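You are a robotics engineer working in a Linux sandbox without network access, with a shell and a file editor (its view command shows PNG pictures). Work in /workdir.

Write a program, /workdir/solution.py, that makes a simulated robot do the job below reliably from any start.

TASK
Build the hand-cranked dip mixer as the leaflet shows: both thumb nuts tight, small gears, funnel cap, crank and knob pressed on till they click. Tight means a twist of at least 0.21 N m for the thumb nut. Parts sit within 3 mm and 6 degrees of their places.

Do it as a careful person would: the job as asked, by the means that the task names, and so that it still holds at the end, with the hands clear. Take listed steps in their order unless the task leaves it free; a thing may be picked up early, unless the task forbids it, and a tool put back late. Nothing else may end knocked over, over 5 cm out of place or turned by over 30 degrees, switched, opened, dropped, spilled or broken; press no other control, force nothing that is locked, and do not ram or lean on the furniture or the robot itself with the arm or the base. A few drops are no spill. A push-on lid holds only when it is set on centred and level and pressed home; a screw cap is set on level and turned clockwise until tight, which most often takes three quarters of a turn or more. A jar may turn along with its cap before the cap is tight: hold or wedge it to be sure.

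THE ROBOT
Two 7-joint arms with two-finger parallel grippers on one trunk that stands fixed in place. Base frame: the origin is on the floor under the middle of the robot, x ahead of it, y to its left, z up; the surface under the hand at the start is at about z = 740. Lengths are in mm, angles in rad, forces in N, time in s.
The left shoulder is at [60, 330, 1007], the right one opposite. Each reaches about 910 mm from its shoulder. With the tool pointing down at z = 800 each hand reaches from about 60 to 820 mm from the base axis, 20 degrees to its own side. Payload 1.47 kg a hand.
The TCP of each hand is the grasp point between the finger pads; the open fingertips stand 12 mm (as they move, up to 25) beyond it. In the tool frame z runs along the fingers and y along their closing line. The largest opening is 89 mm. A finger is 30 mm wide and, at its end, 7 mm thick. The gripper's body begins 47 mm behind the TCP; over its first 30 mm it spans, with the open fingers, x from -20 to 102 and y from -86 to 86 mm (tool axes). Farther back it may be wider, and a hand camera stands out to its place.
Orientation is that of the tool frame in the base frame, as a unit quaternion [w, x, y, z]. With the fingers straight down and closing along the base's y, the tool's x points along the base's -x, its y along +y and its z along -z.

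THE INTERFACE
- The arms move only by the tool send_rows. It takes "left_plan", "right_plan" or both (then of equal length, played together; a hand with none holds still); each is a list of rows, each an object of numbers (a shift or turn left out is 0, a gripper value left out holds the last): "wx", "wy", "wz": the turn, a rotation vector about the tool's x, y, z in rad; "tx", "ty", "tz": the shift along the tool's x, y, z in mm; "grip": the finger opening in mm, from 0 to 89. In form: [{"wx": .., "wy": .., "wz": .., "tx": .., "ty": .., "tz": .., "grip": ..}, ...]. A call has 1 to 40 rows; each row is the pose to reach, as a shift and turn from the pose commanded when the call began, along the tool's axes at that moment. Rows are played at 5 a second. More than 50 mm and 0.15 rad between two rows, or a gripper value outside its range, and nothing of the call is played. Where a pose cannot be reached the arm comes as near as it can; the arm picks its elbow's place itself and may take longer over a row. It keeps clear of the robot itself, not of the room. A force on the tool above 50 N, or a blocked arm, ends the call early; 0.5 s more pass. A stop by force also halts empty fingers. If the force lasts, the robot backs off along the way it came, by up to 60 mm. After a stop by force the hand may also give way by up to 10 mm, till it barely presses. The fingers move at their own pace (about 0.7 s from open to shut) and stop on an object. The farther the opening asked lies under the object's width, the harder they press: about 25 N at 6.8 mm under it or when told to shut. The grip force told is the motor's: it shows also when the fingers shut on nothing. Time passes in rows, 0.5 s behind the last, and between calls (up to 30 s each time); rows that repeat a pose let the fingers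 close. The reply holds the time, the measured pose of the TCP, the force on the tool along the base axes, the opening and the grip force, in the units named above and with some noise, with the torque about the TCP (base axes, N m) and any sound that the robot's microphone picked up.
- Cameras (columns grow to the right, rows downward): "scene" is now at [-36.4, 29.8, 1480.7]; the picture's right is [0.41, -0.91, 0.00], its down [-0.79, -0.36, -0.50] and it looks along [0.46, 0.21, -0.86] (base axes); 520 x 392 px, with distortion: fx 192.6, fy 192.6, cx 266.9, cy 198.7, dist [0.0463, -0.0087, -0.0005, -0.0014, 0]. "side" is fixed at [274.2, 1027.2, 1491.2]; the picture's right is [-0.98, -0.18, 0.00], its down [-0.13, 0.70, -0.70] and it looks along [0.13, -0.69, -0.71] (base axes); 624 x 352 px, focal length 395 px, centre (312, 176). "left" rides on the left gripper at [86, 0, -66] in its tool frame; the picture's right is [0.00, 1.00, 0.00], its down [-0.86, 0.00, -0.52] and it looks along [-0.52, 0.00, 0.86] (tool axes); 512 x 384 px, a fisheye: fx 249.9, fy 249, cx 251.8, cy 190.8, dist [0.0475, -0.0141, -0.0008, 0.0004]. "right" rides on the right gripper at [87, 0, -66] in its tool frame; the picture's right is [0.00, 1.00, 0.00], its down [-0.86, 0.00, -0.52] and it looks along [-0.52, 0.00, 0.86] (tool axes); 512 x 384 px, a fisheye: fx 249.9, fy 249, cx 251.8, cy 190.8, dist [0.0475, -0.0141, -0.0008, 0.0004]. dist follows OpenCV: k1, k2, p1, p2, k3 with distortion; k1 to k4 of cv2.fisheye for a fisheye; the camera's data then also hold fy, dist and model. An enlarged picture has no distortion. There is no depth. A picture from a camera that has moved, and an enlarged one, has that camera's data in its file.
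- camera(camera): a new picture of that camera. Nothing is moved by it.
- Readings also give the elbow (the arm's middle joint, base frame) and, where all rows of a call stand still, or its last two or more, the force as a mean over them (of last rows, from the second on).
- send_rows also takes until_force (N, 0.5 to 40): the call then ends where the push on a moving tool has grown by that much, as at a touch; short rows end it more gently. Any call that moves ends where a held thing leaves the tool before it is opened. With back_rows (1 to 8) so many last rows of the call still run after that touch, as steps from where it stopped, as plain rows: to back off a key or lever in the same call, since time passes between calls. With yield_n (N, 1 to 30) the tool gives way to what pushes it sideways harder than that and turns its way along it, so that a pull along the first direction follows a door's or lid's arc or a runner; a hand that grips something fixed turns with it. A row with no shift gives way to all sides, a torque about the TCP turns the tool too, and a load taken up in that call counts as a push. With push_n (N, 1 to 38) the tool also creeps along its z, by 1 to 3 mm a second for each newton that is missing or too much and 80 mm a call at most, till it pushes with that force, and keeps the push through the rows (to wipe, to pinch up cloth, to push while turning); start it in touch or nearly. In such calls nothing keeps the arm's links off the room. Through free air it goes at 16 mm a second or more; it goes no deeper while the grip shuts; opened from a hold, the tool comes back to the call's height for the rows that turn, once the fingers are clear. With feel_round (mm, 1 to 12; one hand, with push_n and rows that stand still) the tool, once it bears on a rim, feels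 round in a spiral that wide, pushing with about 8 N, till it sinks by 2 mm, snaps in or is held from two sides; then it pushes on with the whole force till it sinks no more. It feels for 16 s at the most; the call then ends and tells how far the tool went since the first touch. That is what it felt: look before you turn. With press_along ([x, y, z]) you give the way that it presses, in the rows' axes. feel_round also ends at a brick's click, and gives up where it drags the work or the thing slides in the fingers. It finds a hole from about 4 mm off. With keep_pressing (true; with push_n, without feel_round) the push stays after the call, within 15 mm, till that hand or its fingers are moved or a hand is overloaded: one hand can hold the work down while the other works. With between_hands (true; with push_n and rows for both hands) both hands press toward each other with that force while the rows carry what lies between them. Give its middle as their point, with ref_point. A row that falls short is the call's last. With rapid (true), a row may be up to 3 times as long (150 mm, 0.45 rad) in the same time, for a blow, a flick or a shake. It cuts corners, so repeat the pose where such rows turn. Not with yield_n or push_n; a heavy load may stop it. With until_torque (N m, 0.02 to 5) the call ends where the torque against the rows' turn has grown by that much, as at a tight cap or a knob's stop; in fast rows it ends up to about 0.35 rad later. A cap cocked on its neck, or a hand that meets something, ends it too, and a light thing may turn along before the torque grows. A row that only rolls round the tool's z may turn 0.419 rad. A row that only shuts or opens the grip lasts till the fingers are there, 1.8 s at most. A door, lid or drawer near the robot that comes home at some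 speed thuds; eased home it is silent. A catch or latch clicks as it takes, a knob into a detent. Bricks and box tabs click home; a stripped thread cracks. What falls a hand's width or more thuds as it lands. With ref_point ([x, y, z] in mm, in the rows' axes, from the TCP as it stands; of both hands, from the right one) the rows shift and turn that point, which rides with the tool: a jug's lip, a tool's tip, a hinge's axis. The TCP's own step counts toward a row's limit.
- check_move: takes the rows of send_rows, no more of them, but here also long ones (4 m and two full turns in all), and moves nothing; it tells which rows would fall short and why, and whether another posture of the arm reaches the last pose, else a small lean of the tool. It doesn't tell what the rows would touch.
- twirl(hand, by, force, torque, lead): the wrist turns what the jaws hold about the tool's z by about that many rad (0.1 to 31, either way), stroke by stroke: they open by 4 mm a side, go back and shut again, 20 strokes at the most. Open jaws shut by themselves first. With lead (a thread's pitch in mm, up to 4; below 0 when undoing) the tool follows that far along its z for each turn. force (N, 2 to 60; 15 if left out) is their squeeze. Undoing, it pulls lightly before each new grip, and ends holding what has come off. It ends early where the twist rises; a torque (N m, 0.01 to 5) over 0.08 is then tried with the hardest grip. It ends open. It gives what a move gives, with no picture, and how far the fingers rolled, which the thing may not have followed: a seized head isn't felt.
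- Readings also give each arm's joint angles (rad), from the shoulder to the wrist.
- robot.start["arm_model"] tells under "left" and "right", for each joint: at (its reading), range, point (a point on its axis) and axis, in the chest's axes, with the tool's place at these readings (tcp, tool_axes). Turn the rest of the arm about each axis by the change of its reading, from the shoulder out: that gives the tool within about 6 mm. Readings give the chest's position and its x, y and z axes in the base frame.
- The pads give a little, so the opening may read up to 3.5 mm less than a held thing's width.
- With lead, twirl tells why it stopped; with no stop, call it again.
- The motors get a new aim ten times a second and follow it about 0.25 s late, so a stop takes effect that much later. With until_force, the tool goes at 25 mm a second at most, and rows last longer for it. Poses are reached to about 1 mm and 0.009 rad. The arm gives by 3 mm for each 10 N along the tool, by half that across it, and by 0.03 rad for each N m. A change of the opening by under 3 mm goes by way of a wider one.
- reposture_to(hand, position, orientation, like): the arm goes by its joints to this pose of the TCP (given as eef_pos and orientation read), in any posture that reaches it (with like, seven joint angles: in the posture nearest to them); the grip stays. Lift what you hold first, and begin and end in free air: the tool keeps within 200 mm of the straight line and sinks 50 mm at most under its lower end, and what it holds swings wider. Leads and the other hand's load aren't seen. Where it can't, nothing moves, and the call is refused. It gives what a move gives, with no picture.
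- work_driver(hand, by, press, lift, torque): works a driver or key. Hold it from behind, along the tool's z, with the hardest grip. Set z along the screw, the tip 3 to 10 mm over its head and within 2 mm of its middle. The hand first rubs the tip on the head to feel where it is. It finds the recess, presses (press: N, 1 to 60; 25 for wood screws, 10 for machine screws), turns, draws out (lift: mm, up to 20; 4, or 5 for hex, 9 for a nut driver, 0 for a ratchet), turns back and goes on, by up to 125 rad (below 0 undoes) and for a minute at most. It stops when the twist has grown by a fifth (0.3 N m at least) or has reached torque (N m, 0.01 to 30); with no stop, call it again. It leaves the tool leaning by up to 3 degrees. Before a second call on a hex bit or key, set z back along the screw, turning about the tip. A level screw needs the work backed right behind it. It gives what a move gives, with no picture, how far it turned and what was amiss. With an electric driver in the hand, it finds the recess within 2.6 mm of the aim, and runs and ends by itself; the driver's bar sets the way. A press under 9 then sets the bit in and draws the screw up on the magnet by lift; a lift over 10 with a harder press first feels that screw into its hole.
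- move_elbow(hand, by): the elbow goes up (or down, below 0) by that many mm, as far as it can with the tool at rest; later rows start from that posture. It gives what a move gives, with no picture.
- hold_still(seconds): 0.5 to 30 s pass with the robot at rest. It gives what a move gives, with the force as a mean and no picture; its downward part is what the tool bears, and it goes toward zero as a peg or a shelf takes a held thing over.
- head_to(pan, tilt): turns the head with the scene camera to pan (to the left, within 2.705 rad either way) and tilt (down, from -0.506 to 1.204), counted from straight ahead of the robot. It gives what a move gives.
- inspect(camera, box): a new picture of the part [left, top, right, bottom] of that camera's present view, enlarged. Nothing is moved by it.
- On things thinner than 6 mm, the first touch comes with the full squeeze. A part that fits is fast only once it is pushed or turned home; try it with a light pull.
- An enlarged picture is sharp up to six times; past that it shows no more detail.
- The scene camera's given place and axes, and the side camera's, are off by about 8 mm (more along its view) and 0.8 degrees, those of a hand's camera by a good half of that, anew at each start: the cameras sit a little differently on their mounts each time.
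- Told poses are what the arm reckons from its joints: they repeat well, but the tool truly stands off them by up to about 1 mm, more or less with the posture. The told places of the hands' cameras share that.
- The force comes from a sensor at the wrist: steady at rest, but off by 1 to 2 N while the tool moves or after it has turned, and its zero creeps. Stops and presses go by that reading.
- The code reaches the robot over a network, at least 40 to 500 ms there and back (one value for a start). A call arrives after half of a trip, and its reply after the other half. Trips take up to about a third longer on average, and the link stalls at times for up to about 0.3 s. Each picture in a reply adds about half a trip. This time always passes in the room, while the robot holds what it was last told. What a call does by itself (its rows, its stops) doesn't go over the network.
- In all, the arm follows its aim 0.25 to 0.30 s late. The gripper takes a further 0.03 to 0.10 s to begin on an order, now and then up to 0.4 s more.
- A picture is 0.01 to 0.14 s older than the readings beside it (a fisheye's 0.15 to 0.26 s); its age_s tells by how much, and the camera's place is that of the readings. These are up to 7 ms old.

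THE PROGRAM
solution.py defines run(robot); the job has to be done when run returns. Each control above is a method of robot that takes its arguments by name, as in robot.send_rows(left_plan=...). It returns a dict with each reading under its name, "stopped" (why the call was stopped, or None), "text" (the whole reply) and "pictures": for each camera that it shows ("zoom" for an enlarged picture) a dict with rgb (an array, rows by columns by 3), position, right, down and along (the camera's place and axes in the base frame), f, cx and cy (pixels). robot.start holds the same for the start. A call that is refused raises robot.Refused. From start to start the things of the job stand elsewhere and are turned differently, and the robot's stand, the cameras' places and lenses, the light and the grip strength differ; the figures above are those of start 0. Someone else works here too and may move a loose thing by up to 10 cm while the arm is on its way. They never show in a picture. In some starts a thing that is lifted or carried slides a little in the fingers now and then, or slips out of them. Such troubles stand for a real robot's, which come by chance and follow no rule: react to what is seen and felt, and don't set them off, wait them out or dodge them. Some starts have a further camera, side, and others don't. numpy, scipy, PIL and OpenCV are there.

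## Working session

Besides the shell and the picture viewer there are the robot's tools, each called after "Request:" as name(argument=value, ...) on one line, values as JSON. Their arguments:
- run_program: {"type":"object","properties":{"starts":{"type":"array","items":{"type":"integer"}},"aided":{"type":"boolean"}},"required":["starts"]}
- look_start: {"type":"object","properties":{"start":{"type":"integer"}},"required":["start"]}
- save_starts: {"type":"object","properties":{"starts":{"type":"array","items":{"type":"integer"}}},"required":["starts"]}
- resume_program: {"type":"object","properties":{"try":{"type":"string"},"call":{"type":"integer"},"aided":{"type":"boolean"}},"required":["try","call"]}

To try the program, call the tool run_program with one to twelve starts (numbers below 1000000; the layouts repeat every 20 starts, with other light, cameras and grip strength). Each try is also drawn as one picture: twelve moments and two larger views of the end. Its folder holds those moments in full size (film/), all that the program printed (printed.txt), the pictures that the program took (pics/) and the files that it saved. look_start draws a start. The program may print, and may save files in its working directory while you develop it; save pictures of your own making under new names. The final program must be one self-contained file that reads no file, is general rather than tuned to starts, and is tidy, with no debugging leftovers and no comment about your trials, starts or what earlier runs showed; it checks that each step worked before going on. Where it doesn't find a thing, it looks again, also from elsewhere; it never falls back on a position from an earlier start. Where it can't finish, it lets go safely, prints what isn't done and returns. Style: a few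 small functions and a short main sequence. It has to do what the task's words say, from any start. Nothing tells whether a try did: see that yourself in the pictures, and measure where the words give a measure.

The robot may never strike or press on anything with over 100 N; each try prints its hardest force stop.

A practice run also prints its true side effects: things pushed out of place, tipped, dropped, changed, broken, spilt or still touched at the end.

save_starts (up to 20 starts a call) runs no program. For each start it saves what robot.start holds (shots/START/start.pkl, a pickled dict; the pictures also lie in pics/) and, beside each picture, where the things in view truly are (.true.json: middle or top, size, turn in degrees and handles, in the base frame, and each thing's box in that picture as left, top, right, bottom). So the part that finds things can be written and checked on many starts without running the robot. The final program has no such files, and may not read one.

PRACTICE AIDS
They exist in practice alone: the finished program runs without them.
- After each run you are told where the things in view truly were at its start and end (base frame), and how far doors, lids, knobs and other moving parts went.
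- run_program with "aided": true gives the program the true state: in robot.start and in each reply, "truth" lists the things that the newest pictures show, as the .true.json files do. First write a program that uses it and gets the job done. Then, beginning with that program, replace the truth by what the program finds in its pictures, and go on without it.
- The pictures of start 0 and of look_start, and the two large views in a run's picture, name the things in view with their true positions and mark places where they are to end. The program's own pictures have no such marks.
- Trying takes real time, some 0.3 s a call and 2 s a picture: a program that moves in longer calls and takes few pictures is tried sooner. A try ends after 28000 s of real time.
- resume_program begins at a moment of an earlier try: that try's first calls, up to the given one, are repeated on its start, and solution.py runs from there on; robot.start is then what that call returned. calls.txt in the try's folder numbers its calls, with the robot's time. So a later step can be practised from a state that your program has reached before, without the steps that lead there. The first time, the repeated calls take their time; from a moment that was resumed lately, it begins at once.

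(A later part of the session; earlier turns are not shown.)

```bash
cd /workdir; wc -l src/*.py; cat src/i_work.py
```

```text
   64 src/a_geom.py
  116 src/b_shape.py
   69 src/c_parts.py
  125 src/d_view.py
  136 src/e_map.py
  145 src/f_arm.py
  259 src/g_scene.py
  146 src/h_plan.py
  406 src/i_work.py
 1466 total


# ---------------------------------------------------------------- the job

TIGHT, PITCH = 0.28, 1.25
PATIENCE = 4000


def report(trouble):
    print(trouble)


def ways_to_rest(thing):
    """The tilts in which the thing may be let go, in the order to try: those from which it comes to stand, then lying."""
    skin, lying = thing.shape.skin, LYING_TILT.get(thing.kind, np.pi / 2)
    toppling = np.arctan2(skin[skin[:, 2] < 1.5, 1].max(), thing.shape.centre[2])
    return [lying] if thing.kind == 'whisk' else [0] if thing.T[2, 2] > 0.9 else [0.35 * toppling, 0.72 * toppling, lying]


def steepest_grip(kind):
    """How far the hand may lean from the part's axis while it builds the part in."""
    return 0 if kind == 'nut' else 0.4 if kind in CLICKING else np.pi


class Builder:
    """focus is the place last worked at, upset whether that work went wrong, and whim how much chance has a say in plans."""

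    def __init__(self, robot):
        self.arms = [Arm(robot, 'left'), Arm(robot, 'right')]
        self.scene, self.focus, self.whim, self.upset = Scene(self.arms), None, 0, False

    def room(self, *but):
        return Room(thing for thing in self.scene.things if thing not in but)

    def go(self, arm, goal):
        stops = route(arm, goal, self.room())
        for joints in stops:
            reply = arm.jump(goal if joints is stops[-1] else arm.chain(joints)[0], joints)
            if reply['stopped']:
                raise Trouble(reply['stopped'])

    def park(self, arm):
        place = np.array([330, 500 * np.sign(arm.points[0][1]), 1060])
        if np.linalg.norm(arm.tool[:3, 3] - place) > 30:
            self.go(arm, arm.nearest(pose(place, yaw * Z) @ DOWN for yaw in circle(12)))

    def travel(self, arm, goal):
        """Takes the hand to the goal, with the other one out of the way."""
        self.park(self.arms[arm.side == 'left'])
        self.go(arm, goal)

    # -------- looking

    def glances(self, spots):
        """Wide pictures from high above the table: from each (x, y) towards each (x, y), the fingers out of view."""
        views = []
        for eye, target in spots:
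            eye, target, arm = np.r_[eye, 1120.0], np.r_[target, TABLE], self.arms[int(np.mean([eye[1], target[1]]) < 0)]
            goal = arm.nearest(pose(eye, np.cross(-Z, unit(target - eye))) @ pose(turn=yaw * Z) @ DOWN
                               @ pose(turn=0.245 * Y) @ pose(-CAMERA) for yaw in circle(12))
            if goal is not None:
                self.travel(arm, goal)
                if arm.width < 80 and not arm.load:
                    arm.grip(89)
                views.append(arm.look(target, 0.455 * np.linalg.norm(target - eye)))
        return views

    def sweep(self):
        rows = ((270, 250), (380, 380), (490, 530), (600, 680))
        return self.glances(((x, y), (ahead, y)) for k, y in enumerate((-360, -220, -80, 60, 200, 340, 480, 620))
                            for x, ahead in rows[::(-1) ** k])

    def scan(self, point):
        """Looks afresh at what is round the point."""
        middle = np.clip(point[:2], (310, -350), (560, 600))
        views = self.glances((middle + shift, point[:2]) for shift in np.array([(-1, -1), (1, -1), (0, 0), (1, 1), (-1, 1)]) * 65)
        self.scene.update(views, (point[:2] - 170, point[:2] + 170))

    def calibrate(self, arm, T):
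        """Corrects the pose of the hand's camera from pictures of the base all round; tells whether they agreed."""
        middle, shape = T[:3, 3] + 60 * Z, SHAPES['base']
        out = unit((middle - arm.points[0]) * [1, 1, 0])
        stations = [(150, -2.1), (150, 0), (150, 2.1), (240, 2.1), (240, 0), (240, -2.1)]
        for lean in (0, 0.2, 0.4, 0.6):
            goals = [pose(middle, lean * np.cross(out, Z)) @ pose(turn=(np.arctan2(-out[1], -out[0]) + yaw) * Z) @ DOWN
                     @ pose(-distance * Z) for distance, yaw in stations]
            if all(arm.solve(goal) is not None for goal in goals):
                break
        views = []
        for goal in goals:
            self.travel(arm, goal)
            views.append(arm.look(middle - 30 * Z, 115))
        arm.mount[:] = np.eye(4)
        T, _ = fit(shape, T, views, [6, 6, 0.3, 0.001, 0.001, 0.04, 3, 3, 5, 0.006, 0.006, 0.006], [16, 10, 5, 2], T)
        return all(fit(shape, T, [view], [0.2] * 3 + [0.001] * 3, [2])[1] > 0.35 for view in views)

    def get_bearings(self):
        """Looks over the whole table, calibrates both cameras on the base, and finds the things."""
        views = self.sweep()
        guesses = Map(views, (250, -150), (750, 400)).candidates(SHAPES['base'], 'green', *attitudes('base', False), range(-10, 11, 5))
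        if not guesses:
            raise Trouble('the base is not in sight')
        T = raised(guesses[0][0], TABLE - guesses[0][0][2, 3])
        self.scene.things = [Thing('base', T)]
        if not all(self.calibrate(arm, T) for arm in self.arms):
            raise Trouble('the pictures of the base do not agree')
        self.scene = Scene(self.arms)
        self.scene.update(views, AREA)
        if self.scene.missing('base'):
            raise Trouble('the base is not in sight')
        base, = self.scene.of('base')
        base.T = base.T @ pose(turn=np.pi * Z * (base.T[0, 1] < 0))

    def close_views(self, arm, tool, thing, point, radius):
        """Two pictures, from near the tool's pose, of what the thing shows within radius of the point."""
        lines = apply(thing.T, thing.shape.outline(apply(inv(thing.T), apply(tool, CAMERA - 70 * Z)))[:, :3])
        lines = lines[np.argsort(np.linalg.norm(lines - point, axis=1))]
        lines = lines[:max(20, np.sum(np.linalg.norm(lines - point, axis=1) < radius))]
        blockers, views, self.focus = self.scene.blockers(point, radius, thing), [], thing.centre
        for goal in viewpoints(arm, tool, CHANCE.permutation(lines)[:60], blockers, self.room(), self.whim):
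            self.travel(arm, goal)
            views.append(arm.look(point, radius))
        return views

    def examine(self, arm, tool, thing):
        """Measures the thing's pose from close by; tells how well it suits the pictures."""
        return self.scene.measure(thing, self.close_views(arm, tool, thing, thing.centre, thing.shape.radius + 12))

    def examine_load(self, arm):
        """Measures how the thing sits in the fingers: much as before or, if that suits the picture far better, slid or swung."""
        thing, view = arm.load, arm.look(arm.load.centre, arm.load.shape.radius + 12, loaded=False)
        frame, free = arm.tool @ pose(15 * Z), [3, 0.8, 3, 0.03, 0.1, 0.03]
        slips = [*(pose((x, 0, z)) for x, z in ((-4, 0), (4, 0), (0, -4), (0, 8), (-4, 5), (4, 5))),
                 *(pose(2 * Z, swing * Y) for swing in (-0.25, -0.1, 0.1, 0.25))]
        tries = [(thing.T, [0.6, 0.6, 0.3, 0.002, 0.002, 0.03], 0.04), (thing.T, [1.5, 0.6, 1.5, 0.01, 0.03, 0.03], 0),
                 *((frame @ slip @ inv(frame) @ thing.T, free, -0.08) for slip in slips)]
        match = self.scene.adjust(thing, [view], tries, [8, 3.5, 1.2], frame)
        arm.held = inv(arm.tool) @ thing.T
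        if match < 0.25:
            raise Trouble(f'the {thing.kind} is not in the fingers as it should be')

    # -------- taking and giving

    def fetch(self, thing, seats, steepest=np.pi):
        """Picks the thing up in a way that suits one of the seats, and returns the arm; None if there is no way."""
        plan = choose(self.arms, thing, seats, self.room(thing), steepest, self.whim)
        if plan:
            plan.arm.grip(plan.grip.width + 2 * SPARE)
            if self.examine(plan.arm, plan.take @ plan.grip.T, thing) < 0.3:
                self.scene.forget(thing)
                raise Trouble(f'the {thing.kind} is not where it was')
            plan = choose([plan.arm], thing, seats, self.room(thing), steepest, self.whim)
        if plan:
            self.take(plan.arm, plan.take @ plan.grip.T, plan.grip, thing)
            return plan.arm

    def take(self, arm, tool, grip, thing):
        arm.grip(grip.width + 2 * SPARE)
        self.travel(arm, self.room().backed(arm, tool, -tool[:3, 2]))
        view, before = arm.look(thing.centre, thing.shape.radius + 12), thing.centre
        match = self.scene.adjust(thing, [view], [(thing.T, [0.6, 0.6, 0.2, 0.002, 0.002, 0.002], 0)], [4, 2])
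        if match < 0.25 or np.linalg.norm(thing.centre - before) > 3.5:
            raise Trouble(f'the {thing.kind} is no longer where it was')
        tool = pose((thing.centre - before) * [1, 1, 0]) @ tool
        arm.move(tool @ pose(-6 * Z), step=5, until_force=5)
        if gap(arm.tool, tool)[0] < 8:
            arm.move(tool, step=2, until_force=4)
        if gap(arm.tool, tool)[0] > 2.5:
            raise Trouble(f'the fingers met something on their way to the {thing.kind}')
        arm.grip(0)
        if not max(grip.width - 4.5, 0.5) < arm.width < grip.width + 2.5:
            raise Trouble(f'the fingers did not close on the {thing.kind}')
        off = (inv(tool) @ arm.tool)[:3, 3] * [1, 0, 1]
        if thing.kind == 'nut' and thing.centre[2] > TABLE + 120:
            self.unscrew(arm)
        arm.load, arm.held, arm.gripped = thing, pose(-off) @ inv(grip.T), arm.width
        self.scene.things.remove(thing)
        self.lift(arm)
        self.examine_load(arm)

    def lift(self, arm):
        arm.move(self.room().backed(arm, arm.tool, Z), step=6, until_force=20)

    def aim(self, arm, seats):
        """The pose, at one of the seats, that the load is best given as it is held now; None if there is none."""
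        poses = alike(arm.load.kind, [raised(seat, 2) for seat in seats])
        option = handiest([arm], Grip(0, inv(arm.held), arm.width, 0), poses, self.room(), 40, self.whim)
        return raised(option[arm][1], -2) if option else None

    def lower(self, arm, seat, force):
        """Brings the load over the seat and lowers it till it bears."""
        self.travel(arm, self.room().backed(arm, seat @ inv(arm.held), Z))
        self.examine_load(arm)
        goal = seat @ inv(arm.held)
        for _ in range(2):
            arm.move(raised(goal, arm.tool[2, 3] - goal[2, 3]))
        arm.move(raised(goal, -17), step=2, until_force=force)

    def give_up(self, arm):
        if arm.load:
            self.scene.things.append(arm.load)
            arm.load = None

    def release(self, arm):
        """Opens the fingers and draws them back from what they are round."""
        self.give_up(arm)
        if arm.squeezing:
            arm.grip(arm.width + 2 * SPARE)
        if self.room().clearance_of(arm, arm.tool) < 20:
            arm.move(self.room().backed(arm, arm.tool, -arm.tool[:3, 2]), step=8)

    def set_down(self, arm, places=()):
        """Puts the load on one of the places, or else on any free one, and looks how it has come to rest."""
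        thing = arm.load
        choices = itertools.chain([places], (self.scene.free_places(thing, tilt) for tilt in ways_to_rest(thing)))
        seat = next((T for places in choices if (T := self.aim(arm, places)) is not None), None)
        if seat is None:
            arm.move(raised(arm.tool, TABLE - arm.tool[2, 3]), step=4, until_force=3)
        else:
            self.lower(arm, seat, 3)
        self.release(arm)
        self.scan(thing.centre)

    def leads_on(self, thing):
        """Whether the thing, when its turn comes, can be taken from where it is to its seat or, if fallen, stood up."""
        seat, standing = self.scene.outlook(thing.kind)
        room = Room(standing)
        return choose(self.arms, thing, [seat], room, steepest_grip(thing.kind)) or any(
            choose(self.arms, thing, self.scene.free_places(thing, tilt), room) for tilt in ways_to_rest(thing)[:-1])

    def good_places(self, thing, tilt):
        """Up to three free places that the thing can be given, those first from which the work can go on."""
        places, tried, room = self.scene.free_places(thing, tilt), [], self.room(thing)
        while len(tried) < 5 and (plan := choose(self.arms, thing, places, room)):
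            place = places.pop(np.argmin([gap(T, plan.give)[0] + 100 * angle(T[:3, 2], plan.give[:3, 2]) for T in places]))
            at_rest = place if tilt > 1.2 else turned(place, np.cross(place[:3, 2], Z), place[:3, 3])
            if self.leads_on(Thing(thing.kind, raised(at_rest, TABLE - Thing(thing.kind, at_rest).points[:, 2].min()))):
                return [place]
            tried.append(place)
        return tried

    def set_aside(self, thing):
        """Moves the thing, or else what lies on it, to a free place from which the work can go on."""
        if above := self.scene.on_top_of(thing):
            return self.set_aside(max(above, key=lambda other: other.centre[2]))
        was = thing.centre
        for tilt in ways_to_rest(thing):
            if (places := self.good_places(thing, tilt)) and (arm := self.fetch(thing, places)):
                self.set_down(arm, places)
                return self.scan(was)
        raise Trouble(f'the {thing.kind} cannot be taken')

    # -------- building

    def clear_site(self):
        """Sets aside the small parts that the growing mixer would put out of reach."""
        base, = self.scene.of('base')
        for kind in SMALL_PARTS:
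            for thing in self.scene.of(kind):
                if np.linalg.norm(thing.centre - base.centre) < 200 and not self.leads_on(thing):
                    self.set_aside(thing)

    def find(self, step):
        """A loose part for the step, first one that is in its seat's way; the deck is moved if it may hide one."""
        loose = lambda kind: [thing for thing in self.scene.of(kind) if thing.loose]
        if not loose(step.kind):
            self.scene.update(self.sweep(), AREA)
        if not loose(step.kind) and loose('deck'):
            self.set_aside(*loose('deck'))
        if not loose(step.kind):
            raise Trouble(f'no {step.kind} is in sight')
        seat = self.scene.seat(step)[0]
        return min(loose(step.kind), key=lambda thing: (gap(thing.T, seat)[0] > 60,
                                                        len(self.scene.on_top_of(thing)) + self.whim * CHANCE.random()))

    def fetch_for(self, step):
        """Takes a part for the step in hand, after putting it or others down elsewhere as far as that is needed."""
        for _ in range(5 if self.in_time() else 1):
            thing = self.find(step)
            if not self.scene.on_top_of(thing) and (arm := self.fetch(thing, [self.scene.seat(step)[0]], steepest_grip(step.kind))):
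                return arm
            self.set_aside(thing)
        raise Trouble(f'the {step.kind} cannot be taken in a way that suits')

    def find_seat(self, arm, step):
        """Measures the mixer from close by, and returns the pose that the load is to be given on it."""
        seat, mate = self.scene.seat(step)
        given = self.aim(arm, [seat])
        if given is None or angle(arm.held[:3, 2] * np.sign(arm.held[2, 2]), Z) > steepest_grip(step.kind) + 0.06:
            raise Trouble(f'the {step.kind} cannot be built in as it is held')
        radius = arm.load.shape.radius
        point = seat[:3, 3] + step.entry * Z * (radius < 60)
        views = self.close_views(arm, given @ inv(arm.held), mate, point, max(35, 1.1 * radius))
        if self.scene.adjust_mixer(views, point) < 0.25:
            raise Trouble('the mixer is not where it was')
        play = [0.6, 0.6, 0.3, 0.001, 0.001, 0.02 if mate.kind == 'crank' else 0.002]
        self.scene.adjust(mate, views, [(mate.T, play, 0)], [2.5, 1.2], pose(point))
        return self.scene.seat(step)[0] @ inv(seat) @ given

    def insert(self, arm, step, seat):
        """Lowers the load onto its seat, feeling for the way in; tells whether it got there, or onto its thread."""
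        short = lambda: arm.load.T[2, 3] - seat[2, 3] - (8.5 if step.kind == 'nut' else 0)
        arm.heard = ''
        self.lower(arm, seat, 5)
        if step.kind in CLICKING and short() < 7:
            return self.press(arm)
        for twist in (0, 0.07, -0.14)[:1 + 2 * (step.kind == 'drive_gear')]:
            if short() > 3:
                goal = turned(arm.tool, twist * Z, seat[:3, 3])
                arm.move(goal, wait=1, push_n=8, press_along=(-arm.tool[2, :3]).tolist(), **({} if twist else {'feel_round': 3}))
                arm.move(raised(arm.tool, -short() - 3), step=2, until_force=5)
        return short() < 7 and self.press(arm) if step.kind in CLICKING else short() < min(5, 0.7 * step.entry)

    def press(self, arm):
        """Presses the load down, harder and harder, till it clicks; tells whether it did."""
        for force in (8, 12, 18, 26, 34):
            if 'snap' not in arm.heard:
                arm.move(raised(arm.tool, -20), step=1.5, until_force=force)
        return 'snap' in arm.heard

    def tighten(self, arm):
        """Runs the nut in the fingers down its post; tells whether it took the full twist."""
        self.give_up(arm)
        return any('torque asked for' in arm.do('twirl', hand=arm.side, by=24, force=20, torque=TIGHT, lead=PITCH)['text']
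                   for _ in range(3))

    def unscrew(self, arm):
        for _ in range(3):
            arm.do('twirl', hand=arm.side, by=-24, force=30, lead=-PITCH)
            if arm.squeezing:
                return
        raise Trouble('the nut does not come off')

    def build_in(self, step):
        """One step of the leaflet: fetches the part, brings it home, and looks whether it has stayed there."""
        arm = self.fetch_for(step)
        thing = arm.load
        for _ in range(3):
            seat = self.find_seat(arm, step)
            if self.insert(arm, step, seat):
                break
            self.lift(arm)
        else:
            raise Trouble(f'the {step.kind} does not go home')
        tool, tight = arm.tool, step.kind != 'nut' or self.tighten(arm)
        self.release(arm)
        thing.T = seat
        views = self.close_views(arm, tool, thing, thing.centre, max(thing.shape.radius + 12, 35))
        self.scene.adjust_mixer(views, thing.centre)
        thing.T = seat = self.scene.seat(step)[0]
        seen = self.scene.measure(thing, views) > 0.25
        there = np.linalg.norm(thing.centre - apply(seat, thing.shape.centre)) < 3 and angle(thing.T[:3, 2], Z) < 0.1
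        if not (seen and there and tight or step.kind in CLICKING):
            raise Trouble(f'the {step.kind} does not sit as it should')
        thing.T, thing.step = thing.T if seen else seat, step

    # -------- when something goes wrong

    def recover(self):
        """Frees the hands, looks afresh at where the work was, and puts down what is still held."""
        for arm in self.arms:
            if arm.load:
                arm.grip(0)
                self.lift(arm)
            else:
                self.focus = arm.tool[:3, 3] if arm.squeezing else self.focus
                self.release(arm)
        if self.focus is not None:
            self.scan(self.focus)
        for arm in self.arms:
            if arm.load:
                self.set_down(arm)

    def in_time(self):
        return max(arm.time for arm in self.arms) < PATIENCE

    def persist(self, action, *arguments, tries=10):
        """Tries the action again and again, each time a little differently; tells whether it worked."""
        for attempt in range(tries):
            if attempt > 1 and not self.in_time():
                break
            self.whim = np.clip(0.5 * (attempt - 1), 0, 2)
            try:
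                if self.upset:
                    self.recover()
                action(*arguments)
                self.upset = False
                return True
            except Exception as trouble:
                self.upset = True
                report(trouble)
        return False

    def stand_clear(self):
        for arm in self.arms:
            self.park(arm)


def run(robot):
    builder, to_do = Builder(robot), list(STEPS)
    if builder.persist(builder.get_bearings, tries=3):
        builder.persist(builder.clear_site, tries=6)
        while to_do and builder.persist(builder.build_in, to_do[0]):
            del to_do[0]
    builder.persist(builder.stand_clear, tries=3)
    print('Not built in: ' + ', '.join(step.kind for step in to_do) if to_do else 'The mixer is built.')
```

```bash
cd /workdir; cat src/g_scene.py
```

```text
# ---------------------------------------------------------------- what stands where

# The things to look for: their colour, and the heights above the table at which they may rest.
LEVELS = (0, 10, 14)
FIXTURES = dict(base=('green', [0]), leaflet=('pale', [4]), rack=('wood', [0]), board=('wood', [0]), rails=('wood', [0]),
                tray=('slate', [0]), ice_pack=('blue', [0]))
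LARGE_PARTS = dict(deck=('green', LEVELS), cover=('glass', LEVELS), bowl=('pale', LEVELS), ring=('red', LEVELS))
SMALL_PARTS = dict(drive_gear=('orange', LEVELS), funnel=('pale', (0, 10, 40)), whisk=('metal', (0, 6.5, 10)),
                   knob=('red', LEVELS), cap=('red', LEVELS), washer=('black', (0, 10, 19)), sleeve=('black', LEVELS),
                   nut=('black', LEVELS), crank=('metal', LEVELS), small_gear=('pale', LEVELS))
AREA, SHOULDER = np.array([(140, -560), (830, 720)]), np.array([60, 330])


def attitudes(kind, fallen):
    """Tilts and yaws to try for a thing as it usually stands, or also as it may have fallen."""
    if kind == 'leaflet':
        return [(1.047, 0, 0)], np.arange(-0.6, 0.6, 0.03) - np.pi / 2
    if kind in FIXTURES:
        return [(0, 0, 0)], circle(120)
    if SHAPES[kind].round:
        tilts = [(0, y, 0) for y in (0, 0.25, 0.5, 0.75, 1.05, 1.35, 1.48, 1.6, 2.08, np.pi)]
        return tilts[:1 if not fallen else 8 if kind in ('whisk', *REVERSIBLE) else 10], circle(60 if kind == 'whisk' else 30)
    tilts = [(0, 0, 0), (0, 0.22, 0), (0, -0.2, 0), (0.2, 0, 0), (-0.2, 0, 0), (0, 0.45, 0), (1.57, 0, 0), (-1.57, 0, 0),
             (np.pi, 0, 0), (3.1, 0, -0.45)]
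    return tilts[:(10 if fallen else 2) if kind == 'crank' else (5 if fallen else 1)], circle(60)


def rivals(kind, T):
    """The poses that look like T from afar."""
    turns = dict(cover=(0, np.pi), deck=(0, np.pi), nut=(0, 0.175, -0.175)).get(kind, [0])
    return [T @ turned(np.eye(4), turn * Z, SHAPES[kind].centre) for turn in turns]


class Thing:
    """step is the leaflet's step that has built it in."""

    def __init__(self, kind, T):
        self.kind, self.shape, self.T, self.step = kind, SHAPES[kind], T, None

    @property
    def centre(self):
        return apply(self.T, self.shape.centre)

    @property
    def points(self):
        return apply(self.T, self.shape.skin)

    @property
    def loose(self):
        return self.step is None and self.kind not in FIXTURES

    def overlaps(self, other):
        """Whether a good part of this thing would be inside the other, or behind the leaflet."""
        if np.linalg.norm(self.centre - other.centre) > self.shape.radius + other.shape.radius:
            return False
        local, up = apply(inv(other.T), self.points[::3]), 3 * other.T[2, :3]
        if other.kind == 'leaflet':
            return np.mean((np.abs(local[:, 0]) < 200) & (local[:, 1] > 0) & (local[:, 2] < 6)) > 0.2
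        near = other.shape.tree.query(local, distance_upper_bound=3)[0] < 3
        return near.mean() > 0.65 or min(other.shape.contains(local + shift).mean() for shift in (up, -up)) > 0.1

    def lies_on(self, other):
        mine, theirs = self.points, other.points
        distance, index = cKDTree(theirs[:, :2]).query(mine[:, :2], distance_upper_bound=3)
        over = distance < 3
        return over.sum() > 5 and np.mean(mine[over, 2] - theirs[index[over], 2]) > 2


class Group:
    """Things that move as one, as one shape whose frame is the robot's."""

    def __init__(self, things):
        self.things, self.centre = things, things[0].centre

    def outline(self, eye):
        lines = [(thing.shape.outline(apply(inv(thing.T), eye)), thing.T) for thing in self.things]
        lines = np.vstack([np.c_[apply(T, own[:, :3]), own[:, 3:] @ T[:3, :3].T] for own, T in lines])
        return lines[unhidden(lines[:, :3], eye, [(thing.shape, thing.T) for thing in self.things if thing.kind != 'cover'])]


class Scene:
    """The things that stand on the table or on one another; what the arms carry is not among them."""

    def __init__(self, arms):
        self.arms, self.things, self.phantoms, self.table = arms, [], [], None

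    def of(self, kind):
        return [thing for thing in self.things if thing.kind == kind]

    def missing(self, kind):
        known = self.things + [arm.load for arm in self.arms if arm.load]
        return max(1, sum(step.kind == kind for step in STEPS)) - sum(thing.kind == kind for thing in known)

    def forget(self, thing):
        """Drops a thing that a close look did not find; its like will be doubted in that place."""
        self.things.remove(thing)
        self.phantoms.append(thing)

    def on_top_of(self, thing):
        return [other for other in self.things if other.loose and other is not thing and other.lies_on(thing)]

    @property
    def mixer(self):
        return self.of('base') + [thing for thing in self.things if thing.step]

    def seat(self, step):
        """Where the step's part belongs, going by the part that it is set onto."""
        frame = self.of('base')[0].T
        seat = frame @ pose(step.place)
        mates = [thing for thing in self.mixer if thing.kind == step.mate]
        mate = min(mates, key=lambda thing: gap(thing.T, seat)[0])
        seat[:3, 3] = apply(mate.T, np.subtract(step.place, mate.step.place if mate.step else 0))
        return seat, mate

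    def outlook(self, kind):
        """The seat of the next part of this kind, and what will be standing fast by the time its turn comes."""
        standing, done = [thing for thing in self.things if not thing.loose], [thing.step for thing in self.things]
        for step in (step for step in STEPS if step not in done):
            seat = self.of('base')[0].T @ pose(step.place)
            if step.kind == kind:
                return seat, standing
            standing.append(Thing(step.kind, seat))

    def blockers(self, point, radius, *but):
        """The opaque things that may hide something within radius of the point."""
        return [(thing.shape, thing.T) for thing in self.things if thing not in but and thing.kind != 'cover'
                and np.linalg.norm(thing.centre - point) < radius + thing.shape.radius + 60]

    def adjust(self, thing, views, tries, reaches, frame=None):
        """Gives the thing the best of the fits (first pose, spread, bonus), and tells how well that suits the views."""
        for view in views:
            view.blockers = self.blockers(thing.centre, thing.shape.radius, thing)
        fits = [(*fit(thing.shape, T, views, spread, reaches, frame), bonus) for T, spread, bonus in tries]
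        thing.T, match, _ = max(fits, key=lambda entry: entry[1] + entry[2])
        return match

    def measure(self, thing, views):
        """Fits a thing that rests somewhere to close views; if it seems about upright, it most likely is."""
        spread, reaches, first, centre = [3, 3, 3, 0.12, 0.12, 0.08], [7, 3.5, 1.5], thing.T, thing.centre
        match = self.adjust(thing, views, [(T, spread, 0) for T in rivals(thing.kind, first)], reaches)
        if match < 0.5 and thing.shape.radius < 60:
            tipped = [turned(first, by * pose(turn=yaw * Z)[:3, 0], centre) for by in (0.35, 0.75) for yaw in circle(8)]
            match = self.adjust(thing, views, [(thing.T, spread, 0.05), *((T, spread, 0) for T in tipped)], reaches)
        axis = thing.T[:3, 2]
        if abs(axis[2]) > 0.99:
            upright = turned(thing.T, np.cross(axis, Z * np.sign(axis[2])), thing.centre)
            match = self.adjust(thing, views, [(upright, [1, 1, 1, 0.001, 0.001, 0.03], 0.03), (thing.T, [0.3] * 3 + [0.01] * 3, 0)], [2.5, 1.5])
        return match

    def adjust_mixer(self, views, point, shifts=(np.eye(4),), turn=0.01):
        """Fits all that is built so far to the views as one, about the point, starting from the best of the shifts."""
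        for view in views:
            view.blockers = self.blockers(point, 100, *self.mixer)
        fits = [fit(Group(self.mixer), shift, views, [2, 2, 0.5, 0.001, 0.001, turn], [8, 4, 1.5], pose(apply(shift, point)))
                for shift in shifts]
        shift, match = max(fits, key=lambda entry: entry[1])
        for thing in self.mixer:
            thing.T = shift @ thing.T
        return match

    def follow_mixer(self, chart):
        """Finds the mixer again if the chart shows that it has been moved."""
        base, = self.of('base')
        views = [view for view in chart.views if view.shows(base.points[::50]).mean() > 0.8][:6]
        if len(views) > 1 and self.adjust_mixer(views, base.centre, turn=0.03) < 0.3:
            guesses = chart.candidates(base.shape, 'green', *attitudes('base', False), [0])[:6]
            poses = [T @ pose(turn=np.pi * Z * (T[:3, 0] @ base.T[:3, 0] < 0)) for T, _ in guesses]
            self.adjust_mixer(views, base.centre, [np.eye(4), *(T @ inv(base.T) for T in poses)], 0.05)

    def refit(self, thing, views):
        """Fits the thing to those wide views that show it; tells how well it suits them, or None."""
        blockers, edges = self.blockers(thing.centre, thing.shape.radius, thing), apply(thing.T, thing.shape.edges[::9, :3])
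        for view in views:
            view.blockers = blockers
        views = [view for view in views if view.shows(edges).mean() > 0.25]
        if len(views) < 2:
            return None
        spread = [3, 3, 0.1, 0.001, 0.001, 0.03] if thing.kind in FIXTURES else [3, 3, 4, 0.1, 0.1, 0.08]
        match = self.adjust(thing, views, [(thing.T, spread, 0)], [8, 4, 2])
        thing.T = raised(thing.T, max(0, TABLE - thing.points[:, 2].min()) * thing.loose)
        return match

    def has_room_for(self, thing):
        return thing.kind in FIXTURES or not any(thing.overlaps(other) or other.loose and other.overlaps(thing) for other in self.things)

    def sightings(self, kinds, chart, fallen):
        """(worth, thing) wherever the chart may show a missing thing of these kinds, as it usually stands or also fallen."""
        for kind in filter(self.missing, kinds):
            colour, heights = kinds[kind]
            guesses = chart.candidates(SHAPES[kind], colour, *attitudes(kind, fallen), heights)
            guesses = ((thing, score) for T, score in guesses if self.has_room_for(thing := Thing(kind, T)))
            for thing, score in itertools.islice(guesses, 16 if fallen or kind == 'rails' else 5):
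                match = self.refit(thing, chart.views) or 0
                doubts = sum(other.kind == kind and gap(other.T, thing.T)[0] < 25 for other in self.phantoms)
                if match > (0.2 if kind in FIXTURES else 0.28):
                    yield score * match * 0.4 ** doubts * (4 if kind == 'rails' else 1), thing

    def accept(self, sightings, least):
        for worth, thing in sorted(sightings, key=lambda entry: -entry[0]):
            if worth > least and self.missing(thing.kind) and self.has_room_for(thing):
                self.things.append(thing)

    def update(self, views, area):
        """Forgets the loose things that the views no longer show in their places, and looks for all that is missing."""
        chart, seen = Map(views, *area), []
        if self.things:
            self.follow_mixer(chart)
        else:
            self.accept(self.sightings(FIXTURES, chart, False), 0.03)
        for thing in [thing for thing in self.things if thing.loose]:
            match = self.refit(thing, views)
            if match is not None and match < 0.35:
                self.things.remove(thing)
        for kinds in (LARGE_PARTS, SMALL_PARTS):
            seen += self.sightings(kinds, chart, False)
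            self.accept(seen, 0.13)
        chart.favour(self.table or self.extent())
        for thing in self.things:
            chart.ignore(thing.shape, thing.T)
        for kinds in (LARGE_PARTS, SMALL_PARTS):
            seen += self.sightings(kinds, chart, True)
        self.accept(seen, 0.02)
        self.table = self.table or self.extent()

    def extent(self):
        """The part of the table that the things of the job span."""
        return Delaunay(np.vstack([thing.points[::40, :2] for thing in self.things if thing.kind not in ('tray', 'ice_pack')]))

    def floor_plan(self, things):
        """For each cell of a 4 mm grid: how far it is from the things, and how far inside the known table."""
        grid = np.moveaxis(np.mgrid[AREA[0, 0]:AREA[1, 0]:4, AREA[0, 1]:AREA[1, 1]:4], 0, -1)
        free = cKDTree(np.vstack([thing.points[:, :2] for thing in things])).query(grid, distance_upper_bound=6)[0] > 4
        return [4 * ndimage.distance_transform_edt(cells) for cells in (free, self.table.find_simplex(grid) >= 0)]

    def free_places(self, thing, tilt):
        """Poses with that tilt on the bare table, for plates also on the rails, best first: roomy, and handy for the left arm."""
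        plate = thing.kind in ('deck', 'cover')
        room, inside = self.floor_plan(other for other in self.things if other is not thing and not (plate and other.kind == 'rails'))
        cells = lambda xy: tuple(np.clip(np.rint((xy - AREA[0]) / 4).astype(int), 0, np.array(room.shape) - 1).T)
        spots = np.mgrid[220:680:10, -250:600:10].reshape(2, -1).T
        reach = np.linalg.norm(spots - SHOULDER, axis=1)
        spots = spots[(inside[cells(spots)] > 30) & (reach > (400 if tilt else 260)) & (reach < 660)]
        away = lambda other: np.linalg.norm(spots - other.centre[:2], axis=1)
        handy = 0.4 * np.minimum(away(self.of('base')[0]), 190) - 0.03 * away(thing) + 5 * CHANCE.random(len(spots))
        head_way = np.sign(tilt - 1.2) * unit(SHOULDER - spots)
        tilted, places = pose(turn=np.copysign(tilt, thing.T[2, 1]) * X) @ pose(-thing.shape.centre), []
        for yaw in [0] if thing.shape.round and not tilt else circle(24):
            T = pose((TABLE + 14 * plate - apply(tilted, thing.shape.skin)[:, 2].min()) * Z, yaw * Z) @ tilted
            footprint = cells(spots[:, None] + apply(T, thing.shape.sparse)[:, :2])
            margin = room[footprint].min(0)
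            worth = np.minimum(margin, 50) + handy + 200 * np.mean(inside[footprint] > 0, axis=0) + 15 * head_way @ unit(T[:2, 2])
            places += [(worth[k], pose([*spots[k], 0]) @ T) for k in np.argsort(-worth * (margin > 5))[:40] if margin[k] > 5]
        chosen = []
        for _, T in sorted(places, key=lambda place: -place[0]):
            if all(np.any(np.greater(gap(T, other), (60, 0.7))) for other in chosen):
                chosen.append(T)
        return chosen[:6 if thing.shape.round and not tilt else 20]
```

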